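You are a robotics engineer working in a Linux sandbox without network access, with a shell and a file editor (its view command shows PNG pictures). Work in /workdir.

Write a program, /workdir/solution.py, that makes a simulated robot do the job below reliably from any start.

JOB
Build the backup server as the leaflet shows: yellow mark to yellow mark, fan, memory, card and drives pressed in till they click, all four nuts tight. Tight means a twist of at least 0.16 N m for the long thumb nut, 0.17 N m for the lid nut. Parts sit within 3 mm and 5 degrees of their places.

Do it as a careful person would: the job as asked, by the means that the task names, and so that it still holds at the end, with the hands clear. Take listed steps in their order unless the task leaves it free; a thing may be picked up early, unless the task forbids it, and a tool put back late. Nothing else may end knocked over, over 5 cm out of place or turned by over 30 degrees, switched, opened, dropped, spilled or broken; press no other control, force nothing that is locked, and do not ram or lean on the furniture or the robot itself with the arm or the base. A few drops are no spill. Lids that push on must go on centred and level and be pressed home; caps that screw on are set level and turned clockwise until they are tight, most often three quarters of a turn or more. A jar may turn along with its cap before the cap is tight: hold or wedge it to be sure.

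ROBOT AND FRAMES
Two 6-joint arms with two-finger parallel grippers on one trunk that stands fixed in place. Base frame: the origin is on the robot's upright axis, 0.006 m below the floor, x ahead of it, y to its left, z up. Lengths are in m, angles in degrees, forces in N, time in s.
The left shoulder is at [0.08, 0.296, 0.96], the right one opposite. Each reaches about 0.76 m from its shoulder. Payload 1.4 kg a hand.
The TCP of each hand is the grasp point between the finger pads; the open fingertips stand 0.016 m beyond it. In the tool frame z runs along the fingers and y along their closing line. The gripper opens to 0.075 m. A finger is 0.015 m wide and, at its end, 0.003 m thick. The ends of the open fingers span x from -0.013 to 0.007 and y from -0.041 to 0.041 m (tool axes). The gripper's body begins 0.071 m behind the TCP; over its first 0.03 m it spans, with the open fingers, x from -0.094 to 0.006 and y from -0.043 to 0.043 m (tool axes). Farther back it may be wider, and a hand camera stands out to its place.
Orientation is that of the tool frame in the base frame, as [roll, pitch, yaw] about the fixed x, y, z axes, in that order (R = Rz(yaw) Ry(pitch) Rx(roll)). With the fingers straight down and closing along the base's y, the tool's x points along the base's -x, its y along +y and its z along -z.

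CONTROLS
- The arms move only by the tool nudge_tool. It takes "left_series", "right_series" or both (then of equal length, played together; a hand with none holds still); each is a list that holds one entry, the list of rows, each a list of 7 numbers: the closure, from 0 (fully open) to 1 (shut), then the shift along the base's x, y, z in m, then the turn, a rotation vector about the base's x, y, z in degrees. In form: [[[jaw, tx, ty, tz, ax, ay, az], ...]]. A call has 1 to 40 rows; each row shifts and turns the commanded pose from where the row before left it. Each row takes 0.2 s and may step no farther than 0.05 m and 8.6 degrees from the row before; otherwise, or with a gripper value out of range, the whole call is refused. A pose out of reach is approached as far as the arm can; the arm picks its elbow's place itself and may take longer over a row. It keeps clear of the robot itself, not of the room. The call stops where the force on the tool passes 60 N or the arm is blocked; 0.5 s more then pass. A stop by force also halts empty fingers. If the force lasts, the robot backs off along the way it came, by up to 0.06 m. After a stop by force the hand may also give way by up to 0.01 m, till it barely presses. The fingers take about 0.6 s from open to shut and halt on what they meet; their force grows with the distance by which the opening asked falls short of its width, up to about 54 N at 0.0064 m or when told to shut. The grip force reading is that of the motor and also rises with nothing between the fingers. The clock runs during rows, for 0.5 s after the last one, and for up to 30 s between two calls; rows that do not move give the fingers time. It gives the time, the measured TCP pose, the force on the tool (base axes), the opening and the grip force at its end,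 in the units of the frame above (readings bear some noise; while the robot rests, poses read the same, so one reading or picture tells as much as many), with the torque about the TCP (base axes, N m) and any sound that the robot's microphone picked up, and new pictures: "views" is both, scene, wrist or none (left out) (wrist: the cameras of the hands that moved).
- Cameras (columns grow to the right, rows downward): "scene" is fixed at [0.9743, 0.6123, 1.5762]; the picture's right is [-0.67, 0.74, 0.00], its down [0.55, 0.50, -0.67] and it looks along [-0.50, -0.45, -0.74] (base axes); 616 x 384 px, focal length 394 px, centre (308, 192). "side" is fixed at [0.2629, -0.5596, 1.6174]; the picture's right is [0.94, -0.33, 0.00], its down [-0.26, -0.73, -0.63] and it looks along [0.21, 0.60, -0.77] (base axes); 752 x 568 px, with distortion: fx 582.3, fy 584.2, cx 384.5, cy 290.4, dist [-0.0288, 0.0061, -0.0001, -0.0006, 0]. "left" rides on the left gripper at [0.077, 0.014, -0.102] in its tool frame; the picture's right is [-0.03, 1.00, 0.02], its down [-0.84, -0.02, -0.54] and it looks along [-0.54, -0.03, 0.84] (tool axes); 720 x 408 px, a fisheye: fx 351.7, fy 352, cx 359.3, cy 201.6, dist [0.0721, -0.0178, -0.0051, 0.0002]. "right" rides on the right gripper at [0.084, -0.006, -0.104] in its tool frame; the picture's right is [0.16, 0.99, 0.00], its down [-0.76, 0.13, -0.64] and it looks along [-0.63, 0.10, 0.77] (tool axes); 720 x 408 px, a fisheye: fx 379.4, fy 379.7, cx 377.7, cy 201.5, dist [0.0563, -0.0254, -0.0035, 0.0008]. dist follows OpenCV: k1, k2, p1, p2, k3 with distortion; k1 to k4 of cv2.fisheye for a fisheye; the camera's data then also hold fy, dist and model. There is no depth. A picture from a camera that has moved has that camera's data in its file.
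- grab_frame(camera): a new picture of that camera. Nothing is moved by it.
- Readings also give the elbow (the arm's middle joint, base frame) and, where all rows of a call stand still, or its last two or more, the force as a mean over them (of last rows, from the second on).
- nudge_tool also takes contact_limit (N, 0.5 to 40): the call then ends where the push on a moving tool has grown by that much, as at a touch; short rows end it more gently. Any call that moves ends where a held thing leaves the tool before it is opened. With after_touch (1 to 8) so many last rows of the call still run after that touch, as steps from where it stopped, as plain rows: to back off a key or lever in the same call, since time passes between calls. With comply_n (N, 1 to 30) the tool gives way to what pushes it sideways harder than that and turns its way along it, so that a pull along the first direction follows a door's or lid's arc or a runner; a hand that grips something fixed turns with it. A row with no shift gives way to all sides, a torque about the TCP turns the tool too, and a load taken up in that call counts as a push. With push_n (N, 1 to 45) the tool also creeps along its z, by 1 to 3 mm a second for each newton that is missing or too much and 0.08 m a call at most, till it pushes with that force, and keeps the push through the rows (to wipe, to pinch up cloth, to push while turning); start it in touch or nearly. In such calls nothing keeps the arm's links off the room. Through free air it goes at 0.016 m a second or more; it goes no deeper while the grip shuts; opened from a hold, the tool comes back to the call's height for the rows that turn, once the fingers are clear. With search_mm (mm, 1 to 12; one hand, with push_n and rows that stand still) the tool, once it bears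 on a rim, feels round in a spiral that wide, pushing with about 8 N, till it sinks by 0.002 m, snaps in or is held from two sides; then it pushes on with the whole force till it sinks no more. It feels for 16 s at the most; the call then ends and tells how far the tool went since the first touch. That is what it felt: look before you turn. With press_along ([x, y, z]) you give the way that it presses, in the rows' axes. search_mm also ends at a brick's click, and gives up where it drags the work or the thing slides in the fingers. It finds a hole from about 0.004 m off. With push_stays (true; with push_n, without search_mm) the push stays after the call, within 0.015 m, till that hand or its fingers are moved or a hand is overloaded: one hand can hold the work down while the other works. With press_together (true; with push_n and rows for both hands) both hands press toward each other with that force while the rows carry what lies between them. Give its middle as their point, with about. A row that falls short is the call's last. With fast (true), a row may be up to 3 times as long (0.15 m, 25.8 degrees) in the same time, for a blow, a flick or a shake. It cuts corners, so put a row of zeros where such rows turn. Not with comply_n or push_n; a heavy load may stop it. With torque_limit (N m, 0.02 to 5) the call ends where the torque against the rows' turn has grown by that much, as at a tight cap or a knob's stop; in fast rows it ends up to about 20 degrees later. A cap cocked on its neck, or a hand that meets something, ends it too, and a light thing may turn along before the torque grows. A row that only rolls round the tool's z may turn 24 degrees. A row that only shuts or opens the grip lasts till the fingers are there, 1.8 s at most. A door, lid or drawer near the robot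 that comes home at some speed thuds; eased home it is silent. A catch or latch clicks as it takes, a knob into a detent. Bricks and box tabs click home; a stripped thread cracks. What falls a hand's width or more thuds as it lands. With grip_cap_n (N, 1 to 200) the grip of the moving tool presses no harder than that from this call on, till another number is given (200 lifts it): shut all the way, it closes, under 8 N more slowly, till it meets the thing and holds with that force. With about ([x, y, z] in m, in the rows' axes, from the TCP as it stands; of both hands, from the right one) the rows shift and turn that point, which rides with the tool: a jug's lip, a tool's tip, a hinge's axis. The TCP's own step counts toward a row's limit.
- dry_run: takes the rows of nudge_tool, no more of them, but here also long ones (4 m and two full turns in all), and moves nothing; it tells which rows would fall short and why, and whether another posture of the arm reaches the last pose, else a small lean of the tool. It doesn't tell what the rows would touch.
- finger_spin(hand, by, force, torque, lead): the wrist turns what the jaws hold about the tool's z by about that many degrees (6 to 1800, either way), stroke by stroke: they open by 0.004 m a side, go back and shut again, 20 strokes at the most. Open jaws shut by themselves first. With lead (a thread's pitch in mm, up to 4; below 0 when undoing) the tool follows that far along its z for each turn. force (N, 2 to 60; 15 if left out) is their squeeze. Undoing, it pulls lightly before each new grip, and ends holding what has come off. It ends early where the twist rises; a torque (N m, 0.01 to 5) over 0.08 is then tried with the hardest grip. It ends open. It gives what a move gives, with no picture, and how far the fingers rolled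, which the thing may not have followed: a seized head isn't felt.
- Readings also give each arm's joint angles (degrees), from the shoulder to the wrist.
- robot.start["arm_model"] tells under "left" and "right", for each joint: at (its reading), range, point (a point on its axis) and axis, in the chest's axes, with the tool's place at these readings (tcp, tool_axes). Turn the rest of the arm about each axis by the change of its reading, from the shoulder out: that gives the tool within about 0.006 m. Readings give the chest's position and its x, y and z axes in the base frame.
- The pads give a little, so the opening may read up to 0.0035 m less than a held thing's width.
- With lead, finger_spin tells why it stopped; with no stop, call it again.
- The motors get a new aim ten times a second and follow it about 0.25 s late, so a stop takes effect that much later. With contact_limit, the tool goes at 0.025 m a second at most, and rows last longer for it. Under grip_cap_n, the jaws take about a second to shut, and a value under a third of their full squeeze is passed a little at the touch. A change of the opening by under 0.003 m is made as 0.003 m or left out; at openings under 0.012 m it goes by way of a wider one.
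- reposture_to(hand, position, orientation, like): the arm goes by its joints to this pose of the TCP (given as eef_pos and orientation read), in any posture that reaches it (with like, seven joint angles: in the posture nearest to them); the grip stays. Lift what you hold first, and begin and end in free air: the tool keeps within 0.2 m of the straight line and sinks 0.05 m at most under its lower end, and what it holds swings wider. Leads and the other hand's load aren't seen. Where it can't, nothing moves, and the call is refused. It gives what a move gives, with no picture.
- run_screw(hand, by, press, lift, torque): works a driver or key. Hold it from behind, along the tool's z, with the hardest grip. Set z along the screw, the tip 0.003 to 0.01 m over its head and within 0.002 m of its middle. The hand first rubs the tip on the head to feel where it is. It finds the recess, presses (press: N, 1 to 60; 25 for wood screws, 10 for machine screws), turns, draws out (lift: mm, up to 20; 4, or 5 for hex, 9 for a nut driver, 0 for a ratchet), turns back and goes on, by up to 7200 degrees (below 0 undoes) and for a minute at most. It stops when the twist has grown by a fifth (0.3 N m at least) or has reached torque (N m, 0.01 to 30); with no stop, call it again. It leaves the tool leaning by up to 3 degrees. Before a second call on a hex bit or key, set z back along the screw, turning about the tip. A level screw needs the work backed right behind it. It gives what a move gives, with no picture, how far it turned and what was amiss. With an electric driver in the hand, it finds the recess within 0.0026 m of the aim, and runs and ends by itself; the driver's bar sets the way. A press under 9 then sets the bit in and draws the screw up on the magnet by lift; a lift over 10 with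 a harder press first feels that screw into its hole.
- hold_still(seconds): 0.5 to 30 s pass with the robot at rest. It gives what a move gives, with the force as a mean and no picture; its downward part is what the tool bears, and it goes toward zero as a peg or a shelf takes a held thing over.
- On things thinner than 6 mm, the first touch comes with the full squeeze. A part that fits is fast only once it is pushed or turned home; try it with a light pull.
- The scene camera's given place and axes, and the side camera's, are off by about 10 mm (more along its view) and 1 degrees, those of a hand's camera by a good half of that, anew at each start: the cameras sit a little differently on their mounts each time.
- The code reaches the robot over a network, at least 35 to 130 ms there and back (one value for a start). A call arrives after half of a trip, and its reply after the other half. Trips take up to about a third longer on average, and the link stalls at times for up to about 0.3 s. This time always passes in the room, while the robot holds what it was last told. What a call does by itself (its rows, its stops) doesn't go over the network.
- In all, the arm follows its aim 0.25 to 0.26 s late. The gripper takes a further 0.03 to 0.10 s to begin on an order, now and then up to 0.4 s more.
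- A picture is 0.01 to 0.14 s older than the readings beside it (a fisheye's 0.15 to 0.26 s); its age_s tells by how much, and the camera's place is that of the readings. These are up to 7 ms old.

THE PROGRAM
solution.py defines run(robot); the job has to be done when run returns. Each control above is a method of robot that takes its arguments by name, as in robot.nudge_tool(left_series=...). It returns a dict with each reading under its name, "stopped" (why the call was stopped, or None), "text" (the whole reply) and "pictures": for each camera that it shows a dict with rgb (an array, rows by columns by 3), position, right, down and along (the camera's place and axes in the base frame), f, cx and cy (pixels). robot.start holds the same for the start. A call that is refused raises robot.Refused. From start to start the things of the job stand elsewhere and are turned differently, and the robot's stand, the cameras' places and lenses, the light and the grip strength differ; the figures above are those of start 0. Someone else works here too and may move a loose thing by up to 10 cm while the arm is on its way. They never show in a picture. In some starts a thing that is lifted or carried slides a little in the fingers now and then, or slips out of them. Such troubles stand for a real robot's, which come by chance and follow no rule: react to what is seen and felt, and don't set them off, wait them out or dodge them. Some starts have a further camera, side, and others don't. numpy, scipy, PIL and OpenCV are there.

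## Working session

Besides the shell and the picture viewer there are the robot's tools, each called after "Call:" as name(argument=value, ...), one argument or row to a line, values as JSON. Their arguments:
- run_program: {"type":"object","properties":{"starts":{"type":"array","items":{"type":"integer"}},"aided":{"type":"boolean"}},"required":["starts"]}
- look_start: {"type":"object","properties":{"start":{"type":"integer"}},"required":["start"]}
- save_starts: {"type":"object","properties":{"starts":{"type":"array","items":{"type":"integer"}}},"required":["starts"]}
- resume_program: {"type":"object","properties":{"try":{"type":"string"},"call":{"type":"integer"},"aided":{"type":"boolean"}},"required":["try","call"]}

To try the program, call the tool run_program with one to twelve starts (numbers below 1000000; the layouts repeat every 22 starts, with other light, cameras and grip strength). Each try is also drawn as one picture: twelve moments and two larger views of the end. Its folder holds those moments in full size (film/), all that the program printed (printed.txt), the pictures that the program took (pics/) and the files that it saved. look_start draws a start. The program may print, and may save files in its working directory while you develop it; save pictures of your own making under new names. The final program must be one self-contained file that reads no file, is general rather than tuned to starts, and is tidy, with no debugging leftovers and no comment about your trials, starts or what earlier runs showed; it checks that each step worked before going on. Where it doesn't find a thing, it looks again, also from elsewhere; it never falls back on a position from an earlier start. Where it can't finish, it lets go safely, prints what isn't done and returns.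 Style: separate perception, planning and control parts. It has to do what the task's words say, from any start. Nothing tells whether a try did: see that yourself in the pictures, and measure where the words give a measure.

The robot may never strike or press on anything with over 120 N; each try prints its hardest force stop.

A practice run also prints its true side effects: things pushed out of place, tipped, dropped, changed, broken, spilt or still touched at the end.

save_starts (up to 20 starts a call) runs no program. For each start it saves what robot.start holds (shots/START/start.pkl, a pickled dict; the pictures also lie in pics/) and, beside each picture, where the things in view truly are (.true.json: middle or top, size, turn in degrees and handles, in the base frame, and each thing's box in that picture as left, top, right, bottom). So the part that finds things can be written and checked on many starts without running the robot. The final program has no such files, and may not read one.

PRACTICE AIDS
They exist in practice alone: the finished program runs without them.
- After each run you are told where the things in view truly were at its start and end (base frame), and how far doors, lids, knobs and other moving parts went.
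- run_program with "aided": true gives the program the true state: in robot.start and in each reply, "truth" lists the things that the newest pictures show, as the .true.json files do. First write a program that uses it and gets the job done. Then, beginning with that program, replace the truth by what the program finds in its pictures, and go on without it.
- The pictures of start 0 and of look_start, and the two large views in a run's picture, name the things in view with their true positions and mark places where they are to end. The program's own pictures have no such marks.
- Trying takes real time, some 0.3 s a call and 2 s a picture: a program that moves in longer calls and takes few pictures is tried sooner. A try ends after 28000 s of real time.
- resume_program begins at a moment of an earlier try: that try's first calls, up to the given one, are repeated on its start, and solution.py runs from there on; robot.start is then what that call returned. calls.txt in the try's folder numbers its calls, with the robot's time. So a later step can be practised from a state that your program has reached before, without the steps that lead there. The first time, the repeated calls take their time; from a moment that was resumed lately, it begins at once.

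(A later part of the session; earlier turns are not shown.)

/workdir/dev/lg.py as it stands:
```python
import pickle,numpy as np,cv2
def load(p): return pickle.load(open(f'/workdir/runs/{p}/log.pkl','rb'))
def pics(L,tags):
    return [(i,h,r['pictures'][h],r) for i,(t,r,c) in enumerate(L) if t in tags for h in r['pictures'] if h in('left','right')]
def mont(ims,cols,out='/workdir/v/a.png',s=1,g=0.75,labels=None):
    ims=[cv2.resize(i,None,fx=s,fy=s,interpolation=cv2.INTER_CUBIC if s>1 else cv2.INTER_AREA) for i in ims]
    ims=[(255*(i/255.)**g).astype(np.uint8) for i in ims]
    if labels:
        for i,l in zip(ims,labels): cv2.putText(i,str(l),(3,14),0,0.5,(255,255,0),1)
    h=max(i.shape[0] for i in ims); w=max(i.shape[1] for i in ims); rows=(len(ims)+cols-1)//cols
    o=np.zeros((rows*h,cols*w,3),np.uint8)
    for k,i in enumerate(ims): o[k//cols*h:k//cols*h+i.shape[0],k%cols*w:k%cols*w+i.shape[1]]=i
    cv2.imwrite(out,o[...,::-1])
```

```bash
cd /workdir; cat src/d_belief.py
```

```text
# =============================================================================
# Perception: what is believed of the arms and the things, and how surely
# =============================================================================

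class Belief:
    """An extended Kalman filter over unknowns that each take up their share of a step."""

    def __init__(self):
        self.covariance = np.zeros((0, 0))
        self.unknowns = []

    def __len__(self):
        return len(self.covariance)

    def add(self, unknown, covariance):
        slots = slice(len(self), len(self) + len(covariance))
        self.covariance = np.pad(self.covariance, (0, len(covariance)))
        self.covariance[slots, slots] = covariance
        self.unknowns.append(unknown)
        return slots

    def move(self, step):
        for unknown in self.unknowns:
            unknown.move(step[unknown.slots])

    def doubt(self, slopes):
        return slopes @ self.covariance @ slopes.T

    def fuse(self, measure, information, rounds=1):
        """Takes in a measurement; `measure()` gives what is unexplained of it, and its slopes."""
        done = np.zeros(len(self))
        for _ in range(rounds):
            miss, slopes = measure()
            trust = information @ inverse(np.eye(len(miss)) + self.doubt(slopes) @ information)
            gain = self.covariance @ slopes.T @ trust
            step = gain @ (miss + slopes @ done)
            self.move(step - done)
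            done = step
        self.covariance -= gain @ (slopes @ self.covariance)
        self.covariance = (self.covariance + self.covariance.T) / 2

    @contextmanager
    def on_trial(self):
        """Forgets afterwards what is learnt meanwhile."""
        covariance, states = self.covariance.copy(), [dict(vars(unknown)) for unknown in self.unknowns]
        yield
        self.covariance = covariance
        for unknown, state in zip(self.unknowns, states):
            vars(unknown).update(state)

    def restate(self, slots, slopes, covariance):
        """Makes the error in these slots the given mix of all errors, plus a new one."""
        self.covariance[slots] = slopes @ self.covariance
        self.covariance[:, slots] = self.covariance @ slopes.T
        self.covariance[slots, slots] += covariance


class Numbers:
    """Plain unknown numbers."""

    def __init__(self, belief, values, deviations):
        self.values = np.array(values, float)
        self.slots = belief.add(self, np.diag(np.square(deviations)))

    def move(self, step):
        self.values = self.values + step


class Node:
    """An unknown pose that rides on its parent."""

    def __init__(self, belief, parent, local, covariance):
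        self.belief, self.parent, self.local = belief, parent, local
        self.slots = belief.add(self, covariance)

    def move(self, step):
        self.local = stepped(self.local, step)

    @property
    def base(self):
        return self.parent.pose if self.parent else np.eye(4)

    @property
    def pose(self):
        return self.base @ self.local

    def slopes(self, point):
        """How a point riding on this node shifts and turns (base axes) with each unknown."""
        slopes = self.parent.slopes(point) if self.parent else np.zeros((6, len(self.belief)))
        slopes[:, self.slots] = np.vstack([lever(point - self.pose[:3, 3]), np.eye(6)[3:]]) @ step_axes(self.base)
        return slopes

    def ride_on(self, parent, covariance):
        """Goes over to another parent where it is, give or take the covariance (that parent's axes)."""
        pose = self.pose
        slopes = step_axes(parent.pose).T @ (self.slopes(pose[:3, 3]) - parent.slopes(pose[:3, 3]))
        self.belief.restate(self.slots, slopes, covariance)
        self.parent, self.local = parent, inverse(parent.pose) @ pose

    def put(self, parent, pose, covariance):
        """Forgets what was known, and starts from this pose."""
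        self.belief.restate(self.slots, np.zeros((6, len(self.belief))), covariance)
        self.parent, self.local = parent, inverse(parent.pose) @ pose

    def loosen(self, covariance):
        self.belief.covariance[self.slots, self.slots] += covariance


UPPER_ARM, FOREARM, WRIST = 0.264, float(np.hypot(0.245, 0.06)), 0.074
LINKS = (shift(), Z), (shift(0.02), Y), (shift(z=UPPER_ARM), Y), (shift(z=FOREARM), Y), (shift(z=WRIST), X), (shift(), Z)
FLANGE_TO_TOOL = np.array([0.044, 0, 0.1662])
JOINT_LOW = np.array([-100, -60, 8, -74, -88, -117.5])
JOINT_HIGH = np.array([100, 115, 150, 101.5, 88, 117.5])


class Linkage:
    """An arm's joints: the angles that the motors read, and by how much the true ones differ."""

    def __init__(self, belief, side):
        self.belief = belief
        self.root = np.array([0.06, 0.3 * side, 0.9599])
        self.offsets = Numbers(belief, np.zeros(6), [1.2, 1.5, 1.5, 2.5, 2.5, 2.5])
        self.sag = Numbers(belief, np.zeros(6), [0, 1.5, 1.5, 2, 2, 2])
        self.read(np.zeros(6))

    def read(self, angles):
        self.angles = angles
        self.levers = self.weight_levers(angles)
        self.known = None, None

    def forward(self, angles):
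        """The tool's pose at these angles (or at each row of them), and each joint's place and axis."""
        pose, joints = shift(*self.root), []
        for (link, axis), angle in zip(LINKS, angles.T):
            pose = pose @ link @ turn(axis, angle)
            joints.append((pose[..., :3, 3], pose[..., :3, :3] @ axis))
        return pose @ shift(*FLANGE_TO_TOOL), np.array(joints)

    def backward(self, poses):
        """The angles for a pose, or for each of many; the elbow's goes below 0 where it is out of reach."""
        axes = poses[..., :3, :3]
        x, y, z = np.moveaxis(poses[..., :3, 3] - axes @ FLANGE_TO_TOOL - self.root, -1, 0)
        swing = np.arctan2(y, x)
        outward = np.cos(swing) * axes[..., 0, 2] + np.sin(swing) * axes[..., 1, 2]
        sideways = np.cos(swing)[..., None] * axes[..., 1, :] - np.sin(swing)[..., None] * axes[..., 0, :]
        pitch = np.arctan2(outward, axes[..., 2, 2]) % (2 * np.pi)
        out, up = np.hypot(x, y) - 0.02 - WRIST * np.sin(pitch), z - WRIST * np.cos(pitch)
        cosine = (out ** 2 + up ** 2 - UPPER_ARM ** 2 - FOREARM ** 2) / (2 * UPPER_ARM * FOREARM)
        elbow = np.arccos(np.clip(cosine, -1, 1))
        shoulder = np.arctan2(out, up) - np.arctan2(FOREARM * np.sin(elbow), UPPER_ARM + FOREARM * np.cos(elbow))
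        return np.degrees(np.stack([swing, shoulder, elbow - np.maximum(cosine - 1, 0), pitch - shoulder - elbow,
                                    -np.arcsin(np.clip(sideways[..., 2], -1, 1)),
                                    np.arctan2(sideways[..., 0], sideways[..., 1])], -1))

    @staticmethod
    def weight_levers(angles):
        """The lever (m) of the hand's weight about each joint, less its usual one."""
        _, shoulder, elbow, wrist, lean, roll = np.moveaxis(np.radians(angles), -1, 0)
        hand = (WRIST + 0.08 * np.cos(lean)) * np.sin(shoulder + elbow + wrist)
        forearm = FOREARM * np.sin(shoulder + elbow) + 0.6 * hand
        whole = UPPER_ARM * np.sin(shoulder) + 0.7 * forearm
        return np.stack([0 * roll, whole - 0.35, forearm - 0.25, hand, -0.08 * np.sin(lean), 0 * roll], -1)

    def angles_for(self, poses):
        """The readings at which the tool truly has these poses."""
        angles = self.backward(poses) - self.offsets.values
        return angles - self.sag.values * self.weight_levers(angles)

    def pose_at(self, angles):
        return self.forward(angles + self.offsets.values + self.sag.values * self.weight_levers(angles))[0]

    def chain(self):
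        angles = self.angles + self.offsets.values + self.sag.values * self.levers
        if not np.array_equal(angles, self.known[0]):
            self.known = angles, self.forward(angles)
        return self.known[1]

    @property
    def pose(self):
        return self.chain()[0]

    def twists(self, point):
        """How a point riding on the tool shifts and turns for a degree of each joint."""
        places, axes = self.chain()[1].swapaxes(0, 1)
        return np.radians(np.c_[np.cross(axes, point - places), axes].T)

    def slopes(self, point):
        slopes = np.zeros((6, len(self.belief)))
        slopes[:, self.offsets.slots] = self.twists(point)
        slopes[:, self.sag.slots] = slopes[:, self.offsets.slots] * self.levers
        return slopes


def read_pose(reply, name):
    roll, pitch, yaw = reply[name + '_orientation']
    return shift(*reply[name + '_eef_pos']) @ turn(Z, yaw) @ turn(Y, pitch) @ turn(X, roll)


class Arm:
    """One arm: its linkage, the tool with its play, and the camera on it."""

    PLAY = np.array([0.16, 0.07, 0.07, 0.12, 0.14, 0.14])

    def __init__(self, belief, name, start):
        self.belief, self.name = belief, name
        self.side = 1 if name == 'left' else -1
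        self.linkage = Linkage(belief, self.side)
        self.tool = Node(belief, self.linkage, np.eye(4), doubt(0, 0))
        picture, camera = start['pictures'][name], np.eye(4)
        u, _, v = np.linalg.svd(np.array([picture['right'], picture['down'], picture['along']]).T)
        camera[:3, :3], camera[:3, 3] = u @ v, picture['position']
        mount = inverse(read_pose(start, name)) @ camera
        self.camera = Node(belief, self.tool, mount, step_axes(mount) @ doubt((4, 4, 8), 0.5) @ step_axes(mount).T)
        self.reading, self.load = np.eye(4), None
        self.read(start)

    def read(self, reply):
        """Takes new readings. The farther the arm has gone, the less is left known of its play."""
        reading = read_pose(reply, self.name)
        step = step_between(self.reading, reading)
        self.reading, self.opening = reading, reply[self.name + '_grip_width']
        self.force, self.torque = np.array(reply[self.name + '_ft_force']), np.array(reply[self.name + '_wrist_torque'])
        self.linkage.read(self.linkage.backward(reading))
        travel = norm(step[:3]) + 0.15 * norm(step[3:])
        kept = np.exp(-travel / 0.06)
        twists = step_axes(self.linkage.pose).T @ self.linkage.twists(reading[:3, 3]) * self.PLAY
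        fresh = (1 - kept ** 2) * (twists @ twists.T + doubt(0.4, 0)) + min(1, travel / MM) * doubt(0.25, 0.1)
        self.belief.restate(self.tool.slots, kept * np.eye(len(self.belief))[self.tool.slots], fresh)
        self.tool.local = stepped(np.eye(4), kept * step_between(np.eye(4), self.tool.local))

    def body(self):
        return Body(hand_model(self.side, round(self.opening / MM)), self.tool.pose, 1.0)


class Thing(Node):
    """A thing on the table, in a hand or in the server."""

    def __init__(self, belief, kind, size):
        super().__init__(belief, None, np.eye(4), doubt(0, 0))
        self.kind, self.size = kind, size

    @property
    def found(self):
        return self.parent is not None

    @property
    def scale(self):
        return self.size.values[0]

    @property
    def middle(self):
        return carry(self.pose, self.kind.model.middle * self.scale)

    def body(self):
        return Body(self.kind.model, self.pose, self.scale)
```

```bash
cd /workdir/dev; cat > om.py <<'E'
# om.py RUN start:call[lr][:crop] ... montage of overlays
import sys,cv2,glob,os
from lg import mont
run=sys.argv[1]; ims=[]; L=[]
s=float(os.environ.get('S',0.36)); cols=int(os.environ.get('C',3))
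for a in sys.argv[2:]:
    p=a.split(':'); 
    f=f'/workdir/runs/{run}_start{p[0]}/o_{p[1]}.jpg' if p[1][0]!='f' else sorted(glob.glob(f'/workdir/runs/{run}_start{p[0]}/film/*'))[int(p[1][1:])]
    im=cv2.imread(f)[...,::-1]
    if len(p)>2:
        x0,y0,x1,y1=[float(v) for v in p[2].split(',')]; h,w=im.shape[:2]; im=im[int(y0*h):int(y1*h),int(x0*w):int(x1*w)]
    k=1440*s/im.shape[1]; im=cv2.resize(im,None,fx=k,fy=k,interpolation=cv2.INTER_AREA if k<1 else cv2.INTER_CUBIC)
    ims.append(im); L.append(':'.join(p[:2]))
if os.path.exists('/workdir/v/a.png'): os.remove('/workdir/v/a.png')
mont(ims,cols,labels=L)
E
python om.py 016 47:19l 78:38r 78:158l 62:325r 62:373r 53:870l 47:673r 47:751r 62:571r
```

```text
(no output)
```

View /workdir/v/a.png

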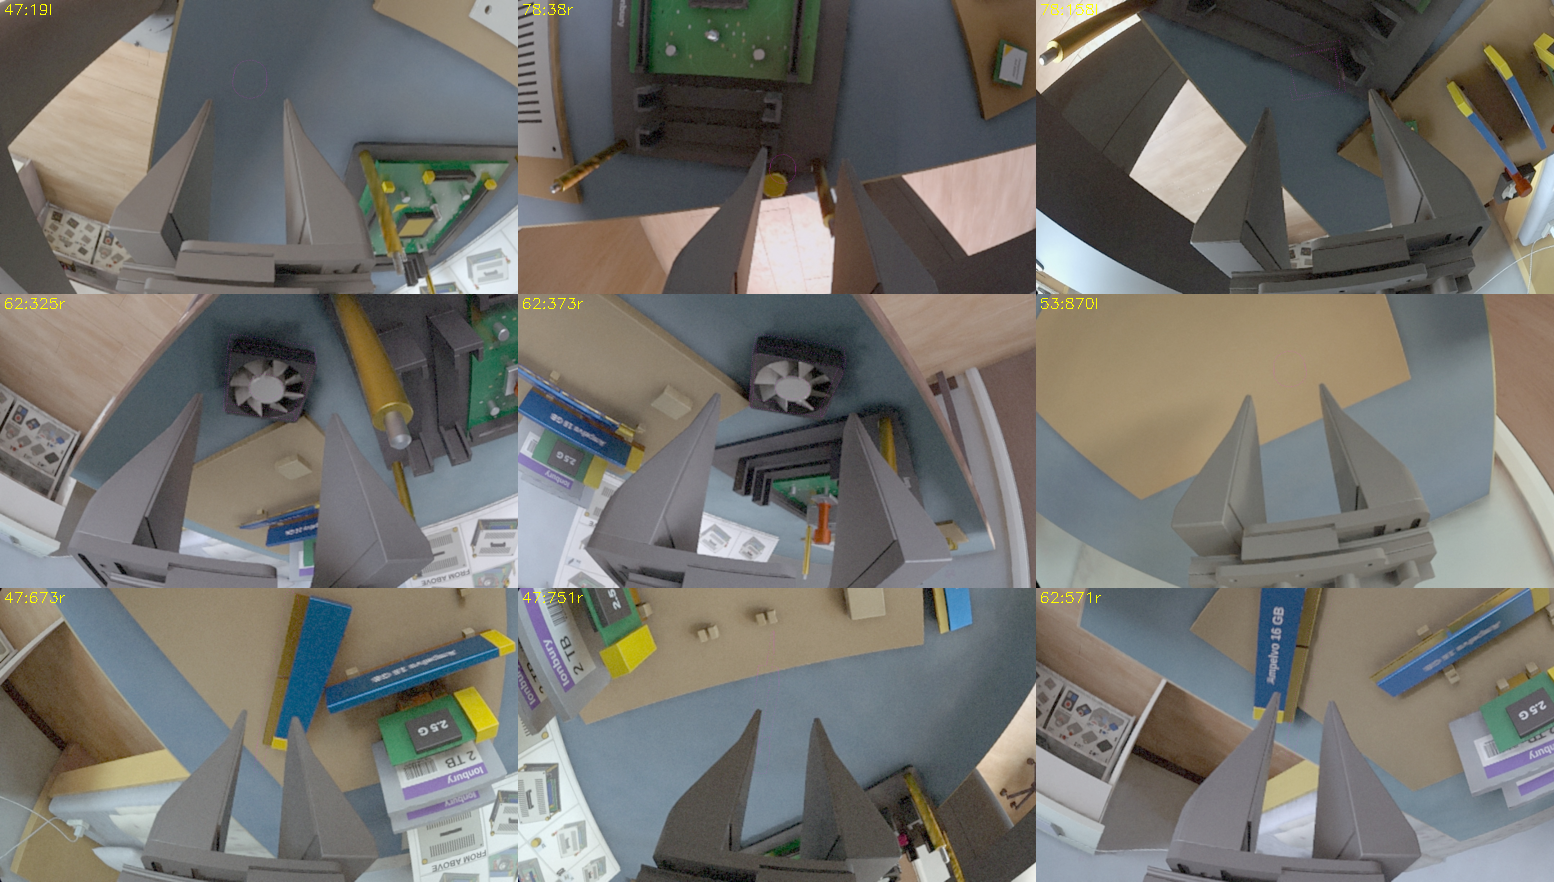

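```bash
cd /workdir; cat src/c_view.py src/e_scene.py
```

```text
# =============================================================================
# Perception: pictures, and models fitted to their edges
# =============================================================================

# Brightness, red against green and yellow against blue, from red, green and blue.
OPPONENT = np.array([(0.577, 0.577, 0.577), (1.4, -1.4, 0), (0.8, 0.8, -1.6)], np.float32)
FICKLE = np.isin(np.arange(len(PALETTE)), (STEEL, FINGER, ROOM))

Body = namedtuple('Body', 'model pose scale')
Outline = namedtuple('Outline', 'points lines pixels across colours share')
Fit = namedtuple('Fit', 'pose information score share count')


class View:
    """One picture of a hand camera, with its fisheye lens. Bodies are given in the camera's axes."""

    def __init__(self, picture):
        self.rgb = picture['rgb']
        self.size = np.array(self.rgb.shape[1::-1])
        self.focal = np.array([picture['f'], picture.get('fy', picture['f'])])
        self.centre = np.array([picture['cx'], picture['cy']]) - 0.5
        self.angles = np.linspace(0, 1.45, 200)
        terms = sum(k * self.angles ** (2 * n + 2) for n, k in enumerate(picture['dist'][:4]))
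        self.radii = np.maximum.accumulate(self.angles * (1 + terms))

    @cached_property
    def image(self):
        return cv2.transform(cv2.GaussianBlur(self.rgb.astype(np.float32), (0, 0), 0.7), OPPONENT)

    def project(self, points):
        off = norm(points[..., :2]) + 1e-12
        radius = np.interp(np.arctan2(off, points[..., 2]), self.angles, self.radii)
        return self.centre + self.focal * points[..., :2] * (radius / off)[..., None]

    def rays(self, pixels):
        flat = (pixels - self.centre) / self.focal
        radius = norm(flat) + 1e-12
        angle = np.interp(radius, self.radii, self.angles)
        return np.concatenate([flat * (np.sin(angle) / radius)[..., None], np.cos(angle)[..., None]], -1)

    def inside(self, pixels, margin=2):
        framed = ((pixels > margin) & (pixels < self.size - 1 - margin)).all(-1)
        return framed & (norm(pixels - self.centre) < 355 - margin)

    def flow(self, points, origin):
        """How the points' pixels move (2 x 6 each) with a step about the origin."""
        slopes = (self.project(points[:, None] + 1e-5 * np.eye(3)) - self.project(points)[:, None]) / 1e-5
        return slopes.swapaxes(1, 2) @ lever(points - origin)

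    def grid(self, stride):
        columns, rows = np.meshgrid(*(np.arange(stride / 2 - 0.5, n, stride) for n in self.size))
        return np.stack([columns, rows], -1)

    def covered(self, bodies, stride=6):
        """A mask of the pixels that show the bodies or lie right beside them."""
        grid = self.grid(stride)
        hit = np.isfinite(cast(bodies, self.rays(grid.reshape(-1, 2)))[0]).reshape(grid.shape[:2])
        return cv2.resize(hit.astype(np.float32), tuple(self.size)) > 0.1


def sample(image, pixels, outside=None):
    """The image's values at pixels (rows by columns by 2), interpolated."""
    border = dict(borderMode=cv2.BORDER_REPLICATE) if outside is None else dict(borderValue=(outside,) * 4)
    return cv2.remap(image, pixels.astype(np.float32, copy=False), None, cv2.INTER_LINEAR, **border)


def cast(bodies, rays):
    """Depth, colour, body and solid that each ray from the origin meets first."""
    depth, colour = np.full(len(rays), np.inf), np.full(len(rays), ROOM)
    owner, solid = np.full(len(rays), -1), np.zeros(len(rays), int)
    for index, (model, pose, scale) in enumerate(bodies):
        middle = carry(pose, model.middle * scale)
        near = np.flatnonzero(middle @ middle - np.maximum(rays @ middle, 0) ** 2 < (model.radius * scale) ** 2)
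        if len(near):
            reach, which = model.cast(-pose[:3, 3] @ pose[:3, :3] / scale, rays[near] @ pose[:3, :3])
            first = reach * scale < depth[near]
            near, which = near[first], which[first]
            depth[near], colour[near], owner[near], solid[near] = reach[first] * scale, model.colours[which], index, which
    return depth, colour, owner, solid


def ground(bodies, points):
    """The height of the bodies' topmost surface over or under each point."""
    eye = np.array([0.5, 0, 20])
    rays = unit(points.reshape(-1, 3) - eye)
    depth = cast([body._replace(pose=shift(*-eye) @ body.pose) for body in bodies], rays)[0]
    return np.maximum(eye[2] + depth * rays[:, 2], 0).reshape(points.shape[:-1])


def outline(view, body, others, most, offsets, margin=4, creases=False):
    """Points on the body's visible edges, and the colours that belong at these pixel offsets across them."""
    model, pose, scale = body
    eye = -pose[:3, 3] @ pose[:3, :3] / scale
    facing = np.einsum('nfk,nk->nf', model.normals, eye - model.points) > 0
    sharp = creases & (np.einsum('nk,nk->n', model.normals[:, 0], model.normals[:, 1]) < 0.5)
    chosen = np.flatnonzero(facing.any(1) & (sharp | ~facing.all(1)))
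    inside = view.inside(view.project(carry(pose, model.points[chosen] * scale)), margin)
    chosen = chosen[inside][:most]
    points = carry(pose, model.points[chosen] * scale)
    pixels = view.project(points)
    across = unit(view.project(points + 1e-4 * model.tangents[chosen] @ pose[:3, :3].T) - pixels)[:, ::-1] * (1, -1)
    out = view.project(points + 1e-4 * model.normals[chosen].sum(1) @ pose[:3, :3].T) - pixels
    across *= np.where((across * out).sum(1) < 0, -1, 1)[:, None]
    steps = np.outer(offsets, (-1, 1))
    rays = view.rays(pixels + steps[:, :, None, None] * across)
    depth, colour, owner, solid = (a.reshape(rays.shape[:3]) for a in cast([body] + others, rays.reshape(-1, 3)))
    own = ((owner[0] == 0) & (solid[0] == model.owners[chosen])).any(0)
    hidden = (depth[0] < norm(points) - 8 * MM) & ((owner[0] != 0) | (solid[0] != model.owners[chosen]))
    folded = creases & (facing[chosen].all(1) | (abs(np.minimum(depth[0, 0], 9) - depth[0, 1]) > 8 * MM))
    shown = own & ~hidden.any(0) & (folded | (colour[0, 0] != colour[0, 1]))
    share = inside.mean() * (1 - (hidden & (owner[0] != 0)).any(0).sum() / max(len(chosen), 1))
    chosen = chosen[shown]
    return Outline(model.points[chosen] * scale, model.lines[chosen], pixels[shown], across[shown], colour[:, :, shown], share)


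def expected_change(colours):
    """The direction in which the colour changes across edges, and where it can't be told."""
    change = (PALETTE[colours[1]] - PALETTE[colours[0]]) @ OPPONENT.T
    return unit(change), FICKLE[colours].any(0) | (norm(change) < 45)


def likeness(image, pixels, reach, colours):
    """How much the image looks like the expected edges (0 to 1), for each row of trial pixels."""
    change = sample(image, pixels + reach, np.nan) - sample(image, pixels - reach, np.nan)
    direction, unknown = expected_change(colours)
    size = np.sqrt(np.einsum('tnk,tnk->tn', change, change))
    along = np.where(unknown, 0.85 * size, np.einsum('tnk,nk->tn', change, direction))
    agreement = np.nan_to_num(np.maximum(along / (size + 8), 0), nan=0.5)
    return np.square(agreement) @ balance(colours)


def balance(colours):
    """Weights for edge points, summing to 1, that let the rarer pairs of colours count for more."""
    pair = colours.min(0) * len(PALETTE) + colours.max(0)
    weights = (colours[0] != colours[1]) / np.sqrt(np.bincount(pair)[pair] + 0.05 * len(pair))
    return (weights / (weights.sum() + 1e-9)).astype(np.float32)


def rough_fit(view, body, others, hand, covariance):
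    """The pose, within its doubt, at which the body's edges look best, found by narrowing random trials."""
    offsets = (1.5, 2.5, 4, 6.5, 10)
    edges = outline(view, body, others, 260, offsets, margin=-25)
    if len(edges.pixels) < 12:
        return body.pose
    root = np.linalg.cholesky(covariance)
    flow = view.flow(carry(body.pose, edges.points), body.pose[:3, 3]).reshape(-1, 6) @ root
    spreads, modes = np.linalg.svd(flow / np.sqrt(len(edges.pixels)), full_matrices=False)[1:]
    if spreads[0] < 1.5:
        return body.pose
    flow = (modes @ flow.T).astype(np.float32)
    random = np.random.default_rng(0)
    best = np.zeros((1, 6))
    first = np.searchsorted(offsets[:-1], min(spreads[0] / 2, edges.pixels.std(0).max() / 2))
    for level in [*range(first, -1, -1), 0]:
        scatter = np.minimum(1.0, offsets[level] / spreads) if len(best) > 1 else 1.3
        count = int(np.clip(np.prod(1 + spreads / offsets[level]) * 25, 200, 3000)) if len(best) == 1 else 300
        trials = np.vstack([best, np.resize(best, (count, 6)) + scatter * random.standard_normal((count, 6))])
        pixels = edges.pixels.astype(np.float32) + (trials.astype(np.float32) @ flow).reshape(len(trials), -1, 2)
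        reach = (offsets[level] * edges.across).astype(np.float32)
        scores = likeness(hand, pixels, reach, edges.colours[level]) - 0.002 * np.square(trials).sum(1)
        best = trials[np.argsort(-scores)[:15]]
    return stepped(body.pose, root @ (best[0] @ modes))


def nearest_edges(view, edges, reach):
    """For each outline point the offset (px) of the likeliest edge across it, and whether there is one."""
    steps = np.arange(-reach - 2, reach + 3.0)
    lines = edges.pixels[:, None] + edges.across[:, None] * steps[:, None]
    along = 1.5 * edges.across[:, None, ::-1] * (1, -1)
    profiles = sum(sample(view.image, lines + k * along) for k in (-1, 0, 1)) / 3
    slopes = (profiles[:, 2:] - profiles[:, :-2]) / 2
    direction, unknown = expected_change(edges.colours[0])
    size = norm(slopes)
    before, here, after = size[:, :-2], size[:, 1:-1], size[:, 2:]
    fitting = unknown[:, None] | (np.einsum('nsk,nk->ns', slopes[:, 1:-1], direction) > 0.3 * here)
    merit = ((here >= after) & (here > before) & (here > 2.5) & fitting) * np.sqrt(here)
    best = np.arange(len(size)), (merit * np.exp(-np.square(steps[2:-2] / reach))).argmax(1)
    fraction = 0.5 * (before - after)[best] / ((before + after - 2 * here)[best] - 1e-9)
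    lighter = slopes[:, 1:-1, 0][best] / (here[best] + 1e-9)
    return steps[2:-2][best[1]] + np.clip(fraction, -0.5, 0.5), merit[best] > 0, lighter


def fine_fit(view, body, others, expected, covariance):
    """Draws the body onto the nearest edges.

    Further unknowns take up the glow of light into dark, and how far the edges, all together and each
    by itself, lie from where the model has them.
    """
    pose = body.pose
    slack = 0.3 * MM * view.focal[0] / norm(carry(pose, body.model.middle))
    for reach in 4 + int(slack), 2 + int(slack):
        edges = outline(view, body._replace(pose=pose), others, 700, (1.2, 2.5), creases=True)
        clean = (edges.colours[0] == edges.colours[1]).all(0)
        if clean.sum() < 12:
            return Fit(pose, np.zeros((6, 6)), 0.0, 0.0, 0)
        edges = Outline(*(a[clean] for a in edges[:4]), edges.colours[:, :, clean], edges.share)
        offsets, found, lighter = nearest_edges(view, edges, reach)
        slopes = np.einsum('nk,nkj->nj', edges.across, view.flow(carry(pose, edges.points), pose[:3, 3]))
        lines = edges.lines[:, None] == np.unique(edges.lines)
        slopes = np.c_[slopes, 0.25 * lighter, np.full(len(found), slack), lines * np.hypot(slack, 0.15)]
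        prior, so_far, step = np.eye(slopes.shape[1]), np.zeros(slopes.shape[1]), np.zeros(slopes.shape[1])
        prior[:6, :6], so_far[:6] = inverse(covariance), step_between(expected, pose)
        for tolerance in np.geomspace(reach * 0.6, np.hypot(0.8, slack), 6):
            misses = offsets - slopes[:, :8] @ step[:8]
            weights = found / np.square(1 + np.square(misses / tolerance)) / 0.7 ** 2
            information = slopes.T @ (slopes * weights[:, None]) + prior
            step = np.linalg.solve(information, slopes.T @ (weights * offsets) - prior @ so_far)
        pose = stepped(pose, step)
    information = inverse(inverse(information)[:6, :6]) - prior[:6, :6]
    score = (found & (abs(offsets - slopes[:, :8] @ step[:8]) < np.hypot(1.0, slack))) @ balance(edges.colours[0])
    return Fit(pose, information, float(score), edges.share, int((np.diff(edges.colours[0], axis=0) != 0).sum()))


# =============================================================================
# Perception: keeping track of the scene
# =============================================================================

TABLE_TOP = Model([box((100, 1100), 900, (-30, 0), TABLE)], spacing=500)
LEAFLET = Model([box((x, x + 50), 215, (0, min(x + 55, 285)), WHITE) for x in range(0, 350, 50)], spacing=500)

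# How far a thing may have slid unnoticed, by what bears it.
ON_TABLE, AT_REST = doubt((10, 10, 0), (0, 0, 4)), doubt((9, 9, 2), (4, 4, 8))
IN_SEAT, IN_FINGERS = doubt(3, 4), doubt((3, 0.3, 3), (0.6, 5, 0.4))


class Scene:
    """The arms, the table and the things of the job, kept up to date from readings and pictures."""

    def __init__(self, start):
        self.belief = Belief()
        self.arms = [Arm(self.belief, name, start) for name in ('left', 'right')]
        self.size = Numbers(self.belief, [1.0], [0.045])
        self.table = Node(self.belief, None, shift(z=0.74), doubt((0, 0, 12), 0))
        self.frame = Thing(self.belief, FRAME, self.size)
        self.board = Thing(self.belief, PARTS_BOARD, self.size)
        self.lid_board = Thing(self.belief, LID_BOARD, Numbers(self.belief, [1.0], [0.045]))
        self.parts = [Thing(self.belief, seat.kind, self.size) for seat in SEATS]
        self.things = [self.frame, self.board, self.lid_board] + self.parts
        self.sink, self.lid = (part for part in self.parts if part.kind in (SINK, LID))
        self.edge, self.leaflet = np.eye(4), shift(2)

    @property
    def scale(self):
        return self.size.values[0]

    def read(self, reply):
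        for arm in self.arms:
            arm.read(reply)

    def other(self, arm):
        return self.arms[arm is self.arms[0]]

    def bodies(self, without=()):
        """The table and what is known to be on it or in the hands."""
        things = [thing for thing in self.things if thing.found and thing not in without]
        return [thing.body() for thing in things] + [self.leaflet_body(), Body(TABLE_TOP, self.table.pose, 1.0)]

    def leaflet_body(self):
        return Body(LEAFLET, self.table.pose @ self.leaflet, 1.0)

    def overhang(self, points):
        """How far points lie beyond the table's near edge."""
        return (self.edge[:3, 3] - points) @ self.edge[:3, 0]

    def clashes(self, thing):
        """Whether a thing would take up much of the same room as something else."""
        def share_inside(a, b):
            points = carry(inverse(b.pose) @ a.pose, a.model.skin * a.scale) / b.scale
            return np.mean(b.model.distance(points, 0.01) < 2 * MM)

        own, others = thing.body(), [other.body() for other in [self.frame] + self.parts if other.found and other is not thing]
        shares = [max(share_inside(own, other), share_inside(other, own)) for other in others]
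        return max(shares + [share_inside(own, self.leaflet_body())]) > 0.3

    def loose_parts(self):
        return [part for part in self.parts if part.parent in (self.table, self.board)]

    def landmarks(self):
        """The frame, and the topmost of the large parts built into it."""
        return [self.frame] + [part for part in (self.sink, self.lid) if part.parent is self.frame][-1:]

    def seat_pose(self, seat):
        """Where a part belongs. The fan's seat goes with the heat sink, which has some play."""
        place = shift(*np.array(seat.place) * MM * self.scale)
        if seat.kind is FAN and self.sink.parent is self.frame:
            place = shift(*self.sink.local[:2, 3], place[2, 3]) @ turn(Z, heading(self.sink.local[:, 0]))
        return self.frame.pose @ place


class Sight:
    """A picture just taken by an arm's camera, to be compared with the scene."""

    def __init__(self, scene, arm, picture):
        self.scene, self.arm, self.view = scene, arm, View(picture)

    def as_seen(self, bodies):
        to_camera = inverse(self.arm.camera.pose)
        return [body._replace(pose=to_camera @ body.pose) for body in bodies]

    @property
    def hands(self):
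        return self.as_seen([arm.body() for arm in self.scene.arms])

    @cached_property
    def past_hands(self):
        """The picture, blanked where the hands are in the way."""
        return np.where(self.view.covered(self.hands)[..., None], np.float32(np.nan), self.view.image)

    def expected(self, stride):
        """The depth and the colour that the known things would give the picture."""
        rays = self.view.rays(self.view.grid(stride))
        depth, colours = cast(self.as_seen(self.scene.bodies()) + self.hands, rays.reshape(-1, 3))[:2]
        return depth.astype(np.float32).reshape(rays.shape[:2]), colours.reshape(rays.shape[:2])

    def relative(self, node, scaled):
        """A node's pose in the camera's axes, and how its look changes with each unknown."""
        camera, origin = self.arm.camera, node.pose[:3, 3]
        pose = inverse(camera.pose) @ node.pose
        slopes = step_axes(camera.pose).T @ (node.slopes(origin) - camera.slopes(origin))
        if scaled:
            slopes[:3, node.size.slots] = -pose[:3, 3:] / node.scale
        return pose, slopes

    def believe(self, node, fit, error, scaled=True):
        """Takes a fit into the belief; the error is that of the model."""
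        scale = node.scale if scaled else 1

        def measure():
            pose, slopes = self.relative(node, scaled)
            pose[:3, 3] *= scale / node.scale if scaled else 1
            return step_between(pose, fit.pose), slopes

        information = fit.information @ inverse(np.eye(6) + error @ fit.information)
        self.scene.belief.fuse(measure, information, rounds=3 if norm(measure()[0][:3]) > 4 * MM else 1)

    def fit_fingers(self):
        """Learns how the camera sits on the hand."""
        error = doubt(0.4, 0.15)
        covariance = self.scene.belief.doubt(self.relative(self.arm.tool, False)[1]) + error
        hand, = self.as_seen([self.arm.body()])
        start = rough_fit(self.view, hand, [], self.view.image, covariance)
        fit = fine_fit(self.view, hand._replace(pose=start), [], hand.pose, covariance)
        if fit.score > 0.65:
            self.believe(self.arm.tool, fit, error, scaled=False)
        return fit

    def model_error(self, thing):
        """How far a fit may be off because edges lie a little otherwise than modelled: most of all in depth."""
        middle, radius = carry(inverse(self.arm.camera.pose), thing.middle), thing.kind.model.radius
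        blur = (0.2 * MM + 0.0007 * norm(middle)) / radius
        return doubt(0.2, np.degrees(0.6 * blur)) + np.pad(np.outer(middle, middle) * blur ** 2, (0, 3))

    def fit(self, thing, leeway=None):
        """Looks for a thing near where it is believed to be, or a leeway (its parent's axes) farther."""
        covariance = self.scene.belief.doubt(self.relative(thing, True)[1]) + doubt(0.3, 0.2)
        if leeway is not None:
            axes = step_axes(inverse(self.arm.camera.pose) @ thing.base)
            covariance = covariance + axes @ leeway @ axes.T
        body, *others, table = self.as_seen([thing.body()] + self.scene.bodies(without=[thing]))
        others.append(table._replace(pose=table.pose @ shift(z=-0.03)))
        start = rough_fit(self.view, body, others, self.past_hands, covariance)
        return fine_fit(self.view, body._replace(pose=start), others + self.hands, body.pose, covariance + self.model_error(thing))

    def take(self, thing, fit):
        """Believes a fit that is good enough, and tells whether it was."""
        if fit.score > 0.5:
            self.believe(thing, fit, self.model_error(thing))
        return fit.score > 0.5


def track(sights, thing):
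    """Brings a thing's pose up to date, and tells whether it was seen. It may have slid on what bears it."""
    scene = sights[0].scene
    leeways = {scene.frame: IN_SEAT, **{arm.tool: IN_FINGERS for arm in scene.arms}}
    leeway = leeways.get(thing.parent, AT_REST if thing in scene.parts else ON_TABLE)

    def gain(sight):
        fit, moved = sight.fit(thing), sight.fit(thing, leeway)
        return (moved.score - max(fit.score, 0.53)) * (moved.count > max(0.7 * fit.count, 25))

    if max(map(gain, sights)) > 0.07:
        thing.loosen(leeway)
    return any([sight.take(thing, sight.fit(thing)) for sight in sights])
```

```bash
cd /workdir; cat src/b_models.py
```

```text
# =============================================================================
# The things of the job: their shapes in mm at the nominal size, and their seats
# =============================================================================

BLACK, GREEN, YELLOW, GOLD, BRASS, STEEL, WHITE, RED, BLUE, PURPLE, GREY, FINGER, WOOD, TABLE, ROOM = range(15)
PALETTE = np.array([
    (30, 30, 32), (15, 75, 40), (170, 150, 25), (130, 105, 35), (100, 75, 20),
    (130, 130, 135), (165, 165, 160), (115, 15, 10), (15, 35, 90), (70, 45, 130),
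    (95, 100, 110), (70, 70, 72), (110, 80, 45), (60, 80, 100), (80, 80, 80)], np.float32)

# A place where two fingers can hold a thing: its middle and the width there (mm), the closing line,
# how far the fingertips may reach past the middle (mm, best first), and how much worse than others it is.
Pinch = namedtuple('Pinch', 'middle width line bites cost', defaults=[0.0])
FACES = np.array([np.eye(4), turn(Y, 90), turn(Y, -90), turn(X, 90), turn(X, -90), turn(X, 180)])


class Kind:
    """A sort of thing: its shape, the turns about z that leave it the same, and where it can be held."""

    def __init__(self, name, solids, twins=(0,), pinches=(), spacing=2.0):
        self.name = name
        self.model = Model(solids, spacing)
        self.twins = np.array([turn(Z, angle) for angle in twins])
        self.round = len(twins) > 4
        self.pinches = [Pinch(*pinch) for pinch in pinches]

    def apart(self, a, b):
        """The angle between two poses of such a thing, taking its twins as the same."""
        if self.round:
            return angle_between(a[:3, 2], b[:3, 2])
        cosines = (np.einsum('ij,nij->n', a[:3, :3], (b @ self.twins)[:, :3, :3]) - 1) / 2
        return np.degrees(np.arccos(np.clip(cosines.max(), -1, 1)))

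    @cached_property
    def ways_to_lie(self):
        """The turns with which it can rest on a level top, every 15 degrees."""
        ways = []
        for face, yaw in pairs(FACES, range(0, 360, 15)):
            *base, height = np.ptp(carry(face, self.model.corners), axis=0)
            way = turn(Z, yaw) @ face
            if (face[2, 2] > 0.9 or height < 4 * min(base)) and all(self.apart(way, known) > 1 for known in ways):
                ways.append(way)
        return ways


def corner_mark(x, y, legs, z):
    return prism([(x, y), (x + legs, y), (x, y + legs)], (z, z + 0.1), YELLOW)


def frame_solids():
    solids = [box(130, 98, (2, 7), BLACK), box((-114, 54), 75, (7, 11.4), BLACK), box((-114, 54), 75, (11.4, 12), GREEN),
              corner_mark(-56, -36, 14.2, 12), box((-42.35, 2.35), 22.35, (12, 18), BLACK),
              box((-36, -4), 16, (18, 18.1), GOLD), box((-107.1, -98.9), 20.3, (12, 19.1), BLACK)]
    for a in SIDES:
        solids += [box((-42.35, 2.35), (a * 19.3, a * 22.35), (18, 19.5), BLACK),
                   box((-20 + a * 19.3, -20 + a * 22.35), 19.3, (18, 19.5), BLACK),
                   cylinder(-20 + a * 44, 0, 4, (12, 22), STEEL), cylinder(-20 + a * 44, 0, 2.5, (22, 37.2), STEEL),
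                   box((-86.8, 46.8), (a * 55.9, a * 64.1), (12, 19.1), BLACK),
                   box((-107, -99), (a * 20.3, a * 27.3), (12, 22.1), BLACK if a > 0 else YELLOW)]
    for a, b in pairs(SIDES, SIDES):
        solids += [cylinder(-20 + a * 56, b * 34, 3.9, (12, 19.9), STEEL),
                   box((-20 + a * 66.8, -20 + a * 73.7), (b * 56, b * 64), (12, 22.1), BLACK if a > 0 else YELLOW),
                   cylinder(a * 120, b * 88, 4.9, (7, 96), BRASS),
                   cylinder(a * 120, b * 88, 2.45, (96, 109.6 if a == b else 103), STEEL)]
    for x, a in pairs((72, 102), SIDES):
        solids.append(box((x - 8, x + 8), (a * 50.5, a * 54), (7, 42), BLACK))
        solids += [box((x + b * 5.1, x + b * 8), (a * 42.2, a * 50.5), (7, 42), BLACK) for b in SIDES]
    return solids


def sink_solids():
    solids = [box(28, 28, (1, 21), STEEL)]
    for a in SIDES:
        solids += [box((a * 28, a * 53.6), 10.9, (1, 4.2), STEEL), cylinder(a * 44, 0, 3, (4.2, 4.3), BLACK),
                   box((a * 25.5, a * 28), 28, (21, 25), STEEL)]
        solids += [box((a * 15.3, a * 25.5), (b * 25.5, b * 28), (21, 25), STEEL) for b in SIDES]
    return solids


def fan_solids():
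    solids = [box(24.9, 24.9, (0, 9), BLACK), cylinder(0, 0, 10.2, (14.7, 14.8), WHITE),
              cylinder(0, 0, 10.2, (9, 14.7), WHITE, plain=True)]
    for a in SIDES:
        solids += [box(24.9, (a * 23.3, a * 24.9), (9, 14.7), BLACK), box((a * 23.3, a * 24.9), 23.3, (9, 14.7), BLACK)]
    return solids


def lid_solids():
    solids = [box(130, 98, (0.9, 4), WHITE), box(45.3, 6.5, (17.8, 30), BLACK)]
    for a in SIDES:
        solids.append(box((a * 34.5, a * 45.3), 5.6, (4, 17.8), BLACK))
        solids += [box((x - 1.75, x + 1.75), (a * 33.2, a * 76.8), (4, 4.1), BLACK, plain=abs(x) < 90) for x in range(-90, 91, 10)]
    return solids


def parts_board_solids():
    solids = [box(120, 150, (0, 8), WOOD), box((-95, -73), (-117, -95), (8, 16), WOOD, plain=True)]
    racks = (-40, 45, 1.2, 6), (0, 45, 1.2, 6), (40, 12, 1.3, 8), (82, 35, 5.4, 20), (124, 35, 5.4, 20)
    for (y, span, gap, height), a, b in pairs(racks, SIDES, SIDES):
        x = -35 + a * span
        solids.append(box((x - 4, x + 4), (y + b * gap, y + b * (gap + 4.3)), (8, 8 + height), WOOD, plain=True))
    return solids


ANY_TURN = range(0, 360, 20)
FRAME = Kind('server frame', frame_solids(), spacing=2.5,
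             pinches=[((a * 120, b * 88, 72), 10, turn(Z, yaw)[:3, 0], [10])
                      for a, b, yaw in pairs(SIDES, SIDES, range(0, 180, 30))])
PARTS_BOARD = Kind('parts board', parts_board_solids(), (0, 180), spacing=4)
LID_BOARD = Kind('lid board', [box(110, 160, (0, 8.3), WOOD)], (0, 180), spacing=4)
PROCESSOR = Kind('processor', [box(18.75, 18.75, (0.8, 2.6), GREEN), box(15, 15, (2.6, 4.3), GREEN),
                               box(15, 15, (4.3, 4.4), WHITE), corner_mark(-15, -15, 12.2, 4.4)],
                 pinches=[((0, 0, 2), 37.5, line, [3]) for line in (X, Y)], spacing=1.5)
SINK = Kind('heat sink', sink_solids(), (0, 180), [((0, 0, 14), 56, Y, [9, 5]), ((0, 0, 16), 56, X, [7], 1),
                                                   *(((a * 42, 0, 2), 22, Y, [1], 4) for a in SIDES)])
THUMB_NUT = Kind('long thumb nut', [cylinder(0, 0, 7.9, (0, 1.9), RED), cylinder(0, 0, 5.3, (1.9, 29), RED),
                                    cylinder(0, 0, 8.9, (29, 41.7), RED)],
                 ANY_TURN, [((0, 0, 35), 18, Y, [7]), ((0, 0, 13), 10.5, Y, [6], 0.5)], spacing=1.2)
FAN = Kind('processor fan', fan_solids(), (0, 90, 180, 270),
           [((x, 0, 9), 50, Y, [5, 2], abs(x) / 8) for x in (0, -16, 16)], spacing=1.5)
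MEMORY = Kind('memory module', [box(66.5, 0.75, (0, 9), GOLD), box((-52, 66.3), 3.15, (9, 33), BLUE),
                                box((-66.3, -52), 3.15, (9, 33), YELLOW)],
              pinches=[*(((x, 0, 22), 6.5, Y, [9], abs(x) / 30) for x in (0, -24, 24, -54, 54)), ((0, 0, 16.5), 33, Z, [2], 3)])
CARD = Kind('network card', [box(0.8, 20, (0, 10.5), GOLD), box(0.8, (-24, 40.1), (10.5, 55.1), GREEN),
                             box(6, (-12, 22), (26.4, 53), BLACK), box(6.9, (-40.1, -24), (16.1, 55), YELLOW)],
            pinches=[((0, 2, 44), 12, X, [11]), ((0, -33, 36), 14, X, [6], 1.5), ((0, -33, 35.5), 39, Z, [4], 2)],
            spacing=1.5)
DRIVE = Kind('backup drive', [box(4.75, 50.2, (0, 70), GREY), box(4.85, 35.2, (27.8, 53.3), WHITE),
                              box(4.85, 35.2, (53.3, 63.1), PURPLE)],
             (0, 180), [((0, y, 58), 9.5, X, [12, 4], abs(y) / 20) for y in (0, -36, 36)])
LID = Kind('server lid', lid_solids(), (0, 180), [((x, 0, 23), 13, Y, [11], abs(x) / 8) for x in (0, -36, 36)], spacing=4)
LID_NUT = Kind('lid nut', [cylinder(0, 0, 7.3, (0, 5), BRASS), cylinder(0, 0, 11, (5, 16.7), BRASS)],
               ANY_TURN, [((0, 0, 11), 22, Y, [6])], spacing=1.2)

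# Where a part belongs in the frame (mm); how far above that it can first touch, and below which height it
# has surely entered; whether it clicks; and, where it goes into a slot, the way from its middle to its end.
Seat = namedtuple('Seat', 'kind place depth entered clicks slot', defaults=[False, (0, 0, 0)])
SEATS = [Seat(PROCESSOR, (-20, 0, 18), 2.5, 5),
         Seat(SINK, (-20, 0, 22.4), 14.5, 10),
         *(Seat(THUMB_NUT, (-20 + a * 44, 0, 26.5), 11, 8.3) for a in SIDES),
         Seat(FAN, (-20, 0, 43.4), 4, 2.8, True),
         *(Seat(MEMORY, (-20, a * 60, 12), 10, 8.7, True, (66.5, 0, 0)) for a in SIDES),
         Seat(CARD, (-103, 0, 12), 10, 8.7, True, (0, 20, 0)),
         *(Seat(DRIVE, (x, 0, 12), 30, 24, True, (0, 50, 0)) for x in (72, 102)),
         Seat(LID, (0, 0, 96), 13, 3),
         *(Seat(LID_NUT, (a * 120, a * 88, 100), 9.6, 7.5) for a in SIDES)]


@lru_cache(maxsize=None)
def hand_model(side, opening):
    """The gripper in the tool's axes, at an opening in mm; the fingers alone show edges."""
    blade = [(5.9, -0.15, 16), (-4.7, -0.15, 16), (5.9, 2.75, 16), (-18.5, 0.35, 3.7),
             (-66.7, 2.8, -55.5), (7.7, 2.8, -55), (7.7, 14.1, -55)]
    rib = [(7.4, 1.7, -15.1), (7.4, 7.75, -15.1), (7.7, 23.5, -53.8), (7.8, 23.5, -61.7),
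           (7.8, 3.6, -61.7), (-28.7, 3.6, -61.9), (-28.7, 23.5, -61.9)]
    solids = [Solid([(x, a * (y + opening / 2), z) for x, y, z in corners], FINGER)
              for corners, a in pairs((blade, rib), SIDES)]
    rack = (side * (opening / 2 - 35), side * (opening / 2 + 23))
    return Model(solids + [box((-14, 8), rack, (-80, -62), FINGER, plain=True),
                           box((-94, 7), 43, (-101, -70), FINGER, plain=True),
                           box((-79, -9), 35, (-270, -101), FINGER, plain=True)])
```

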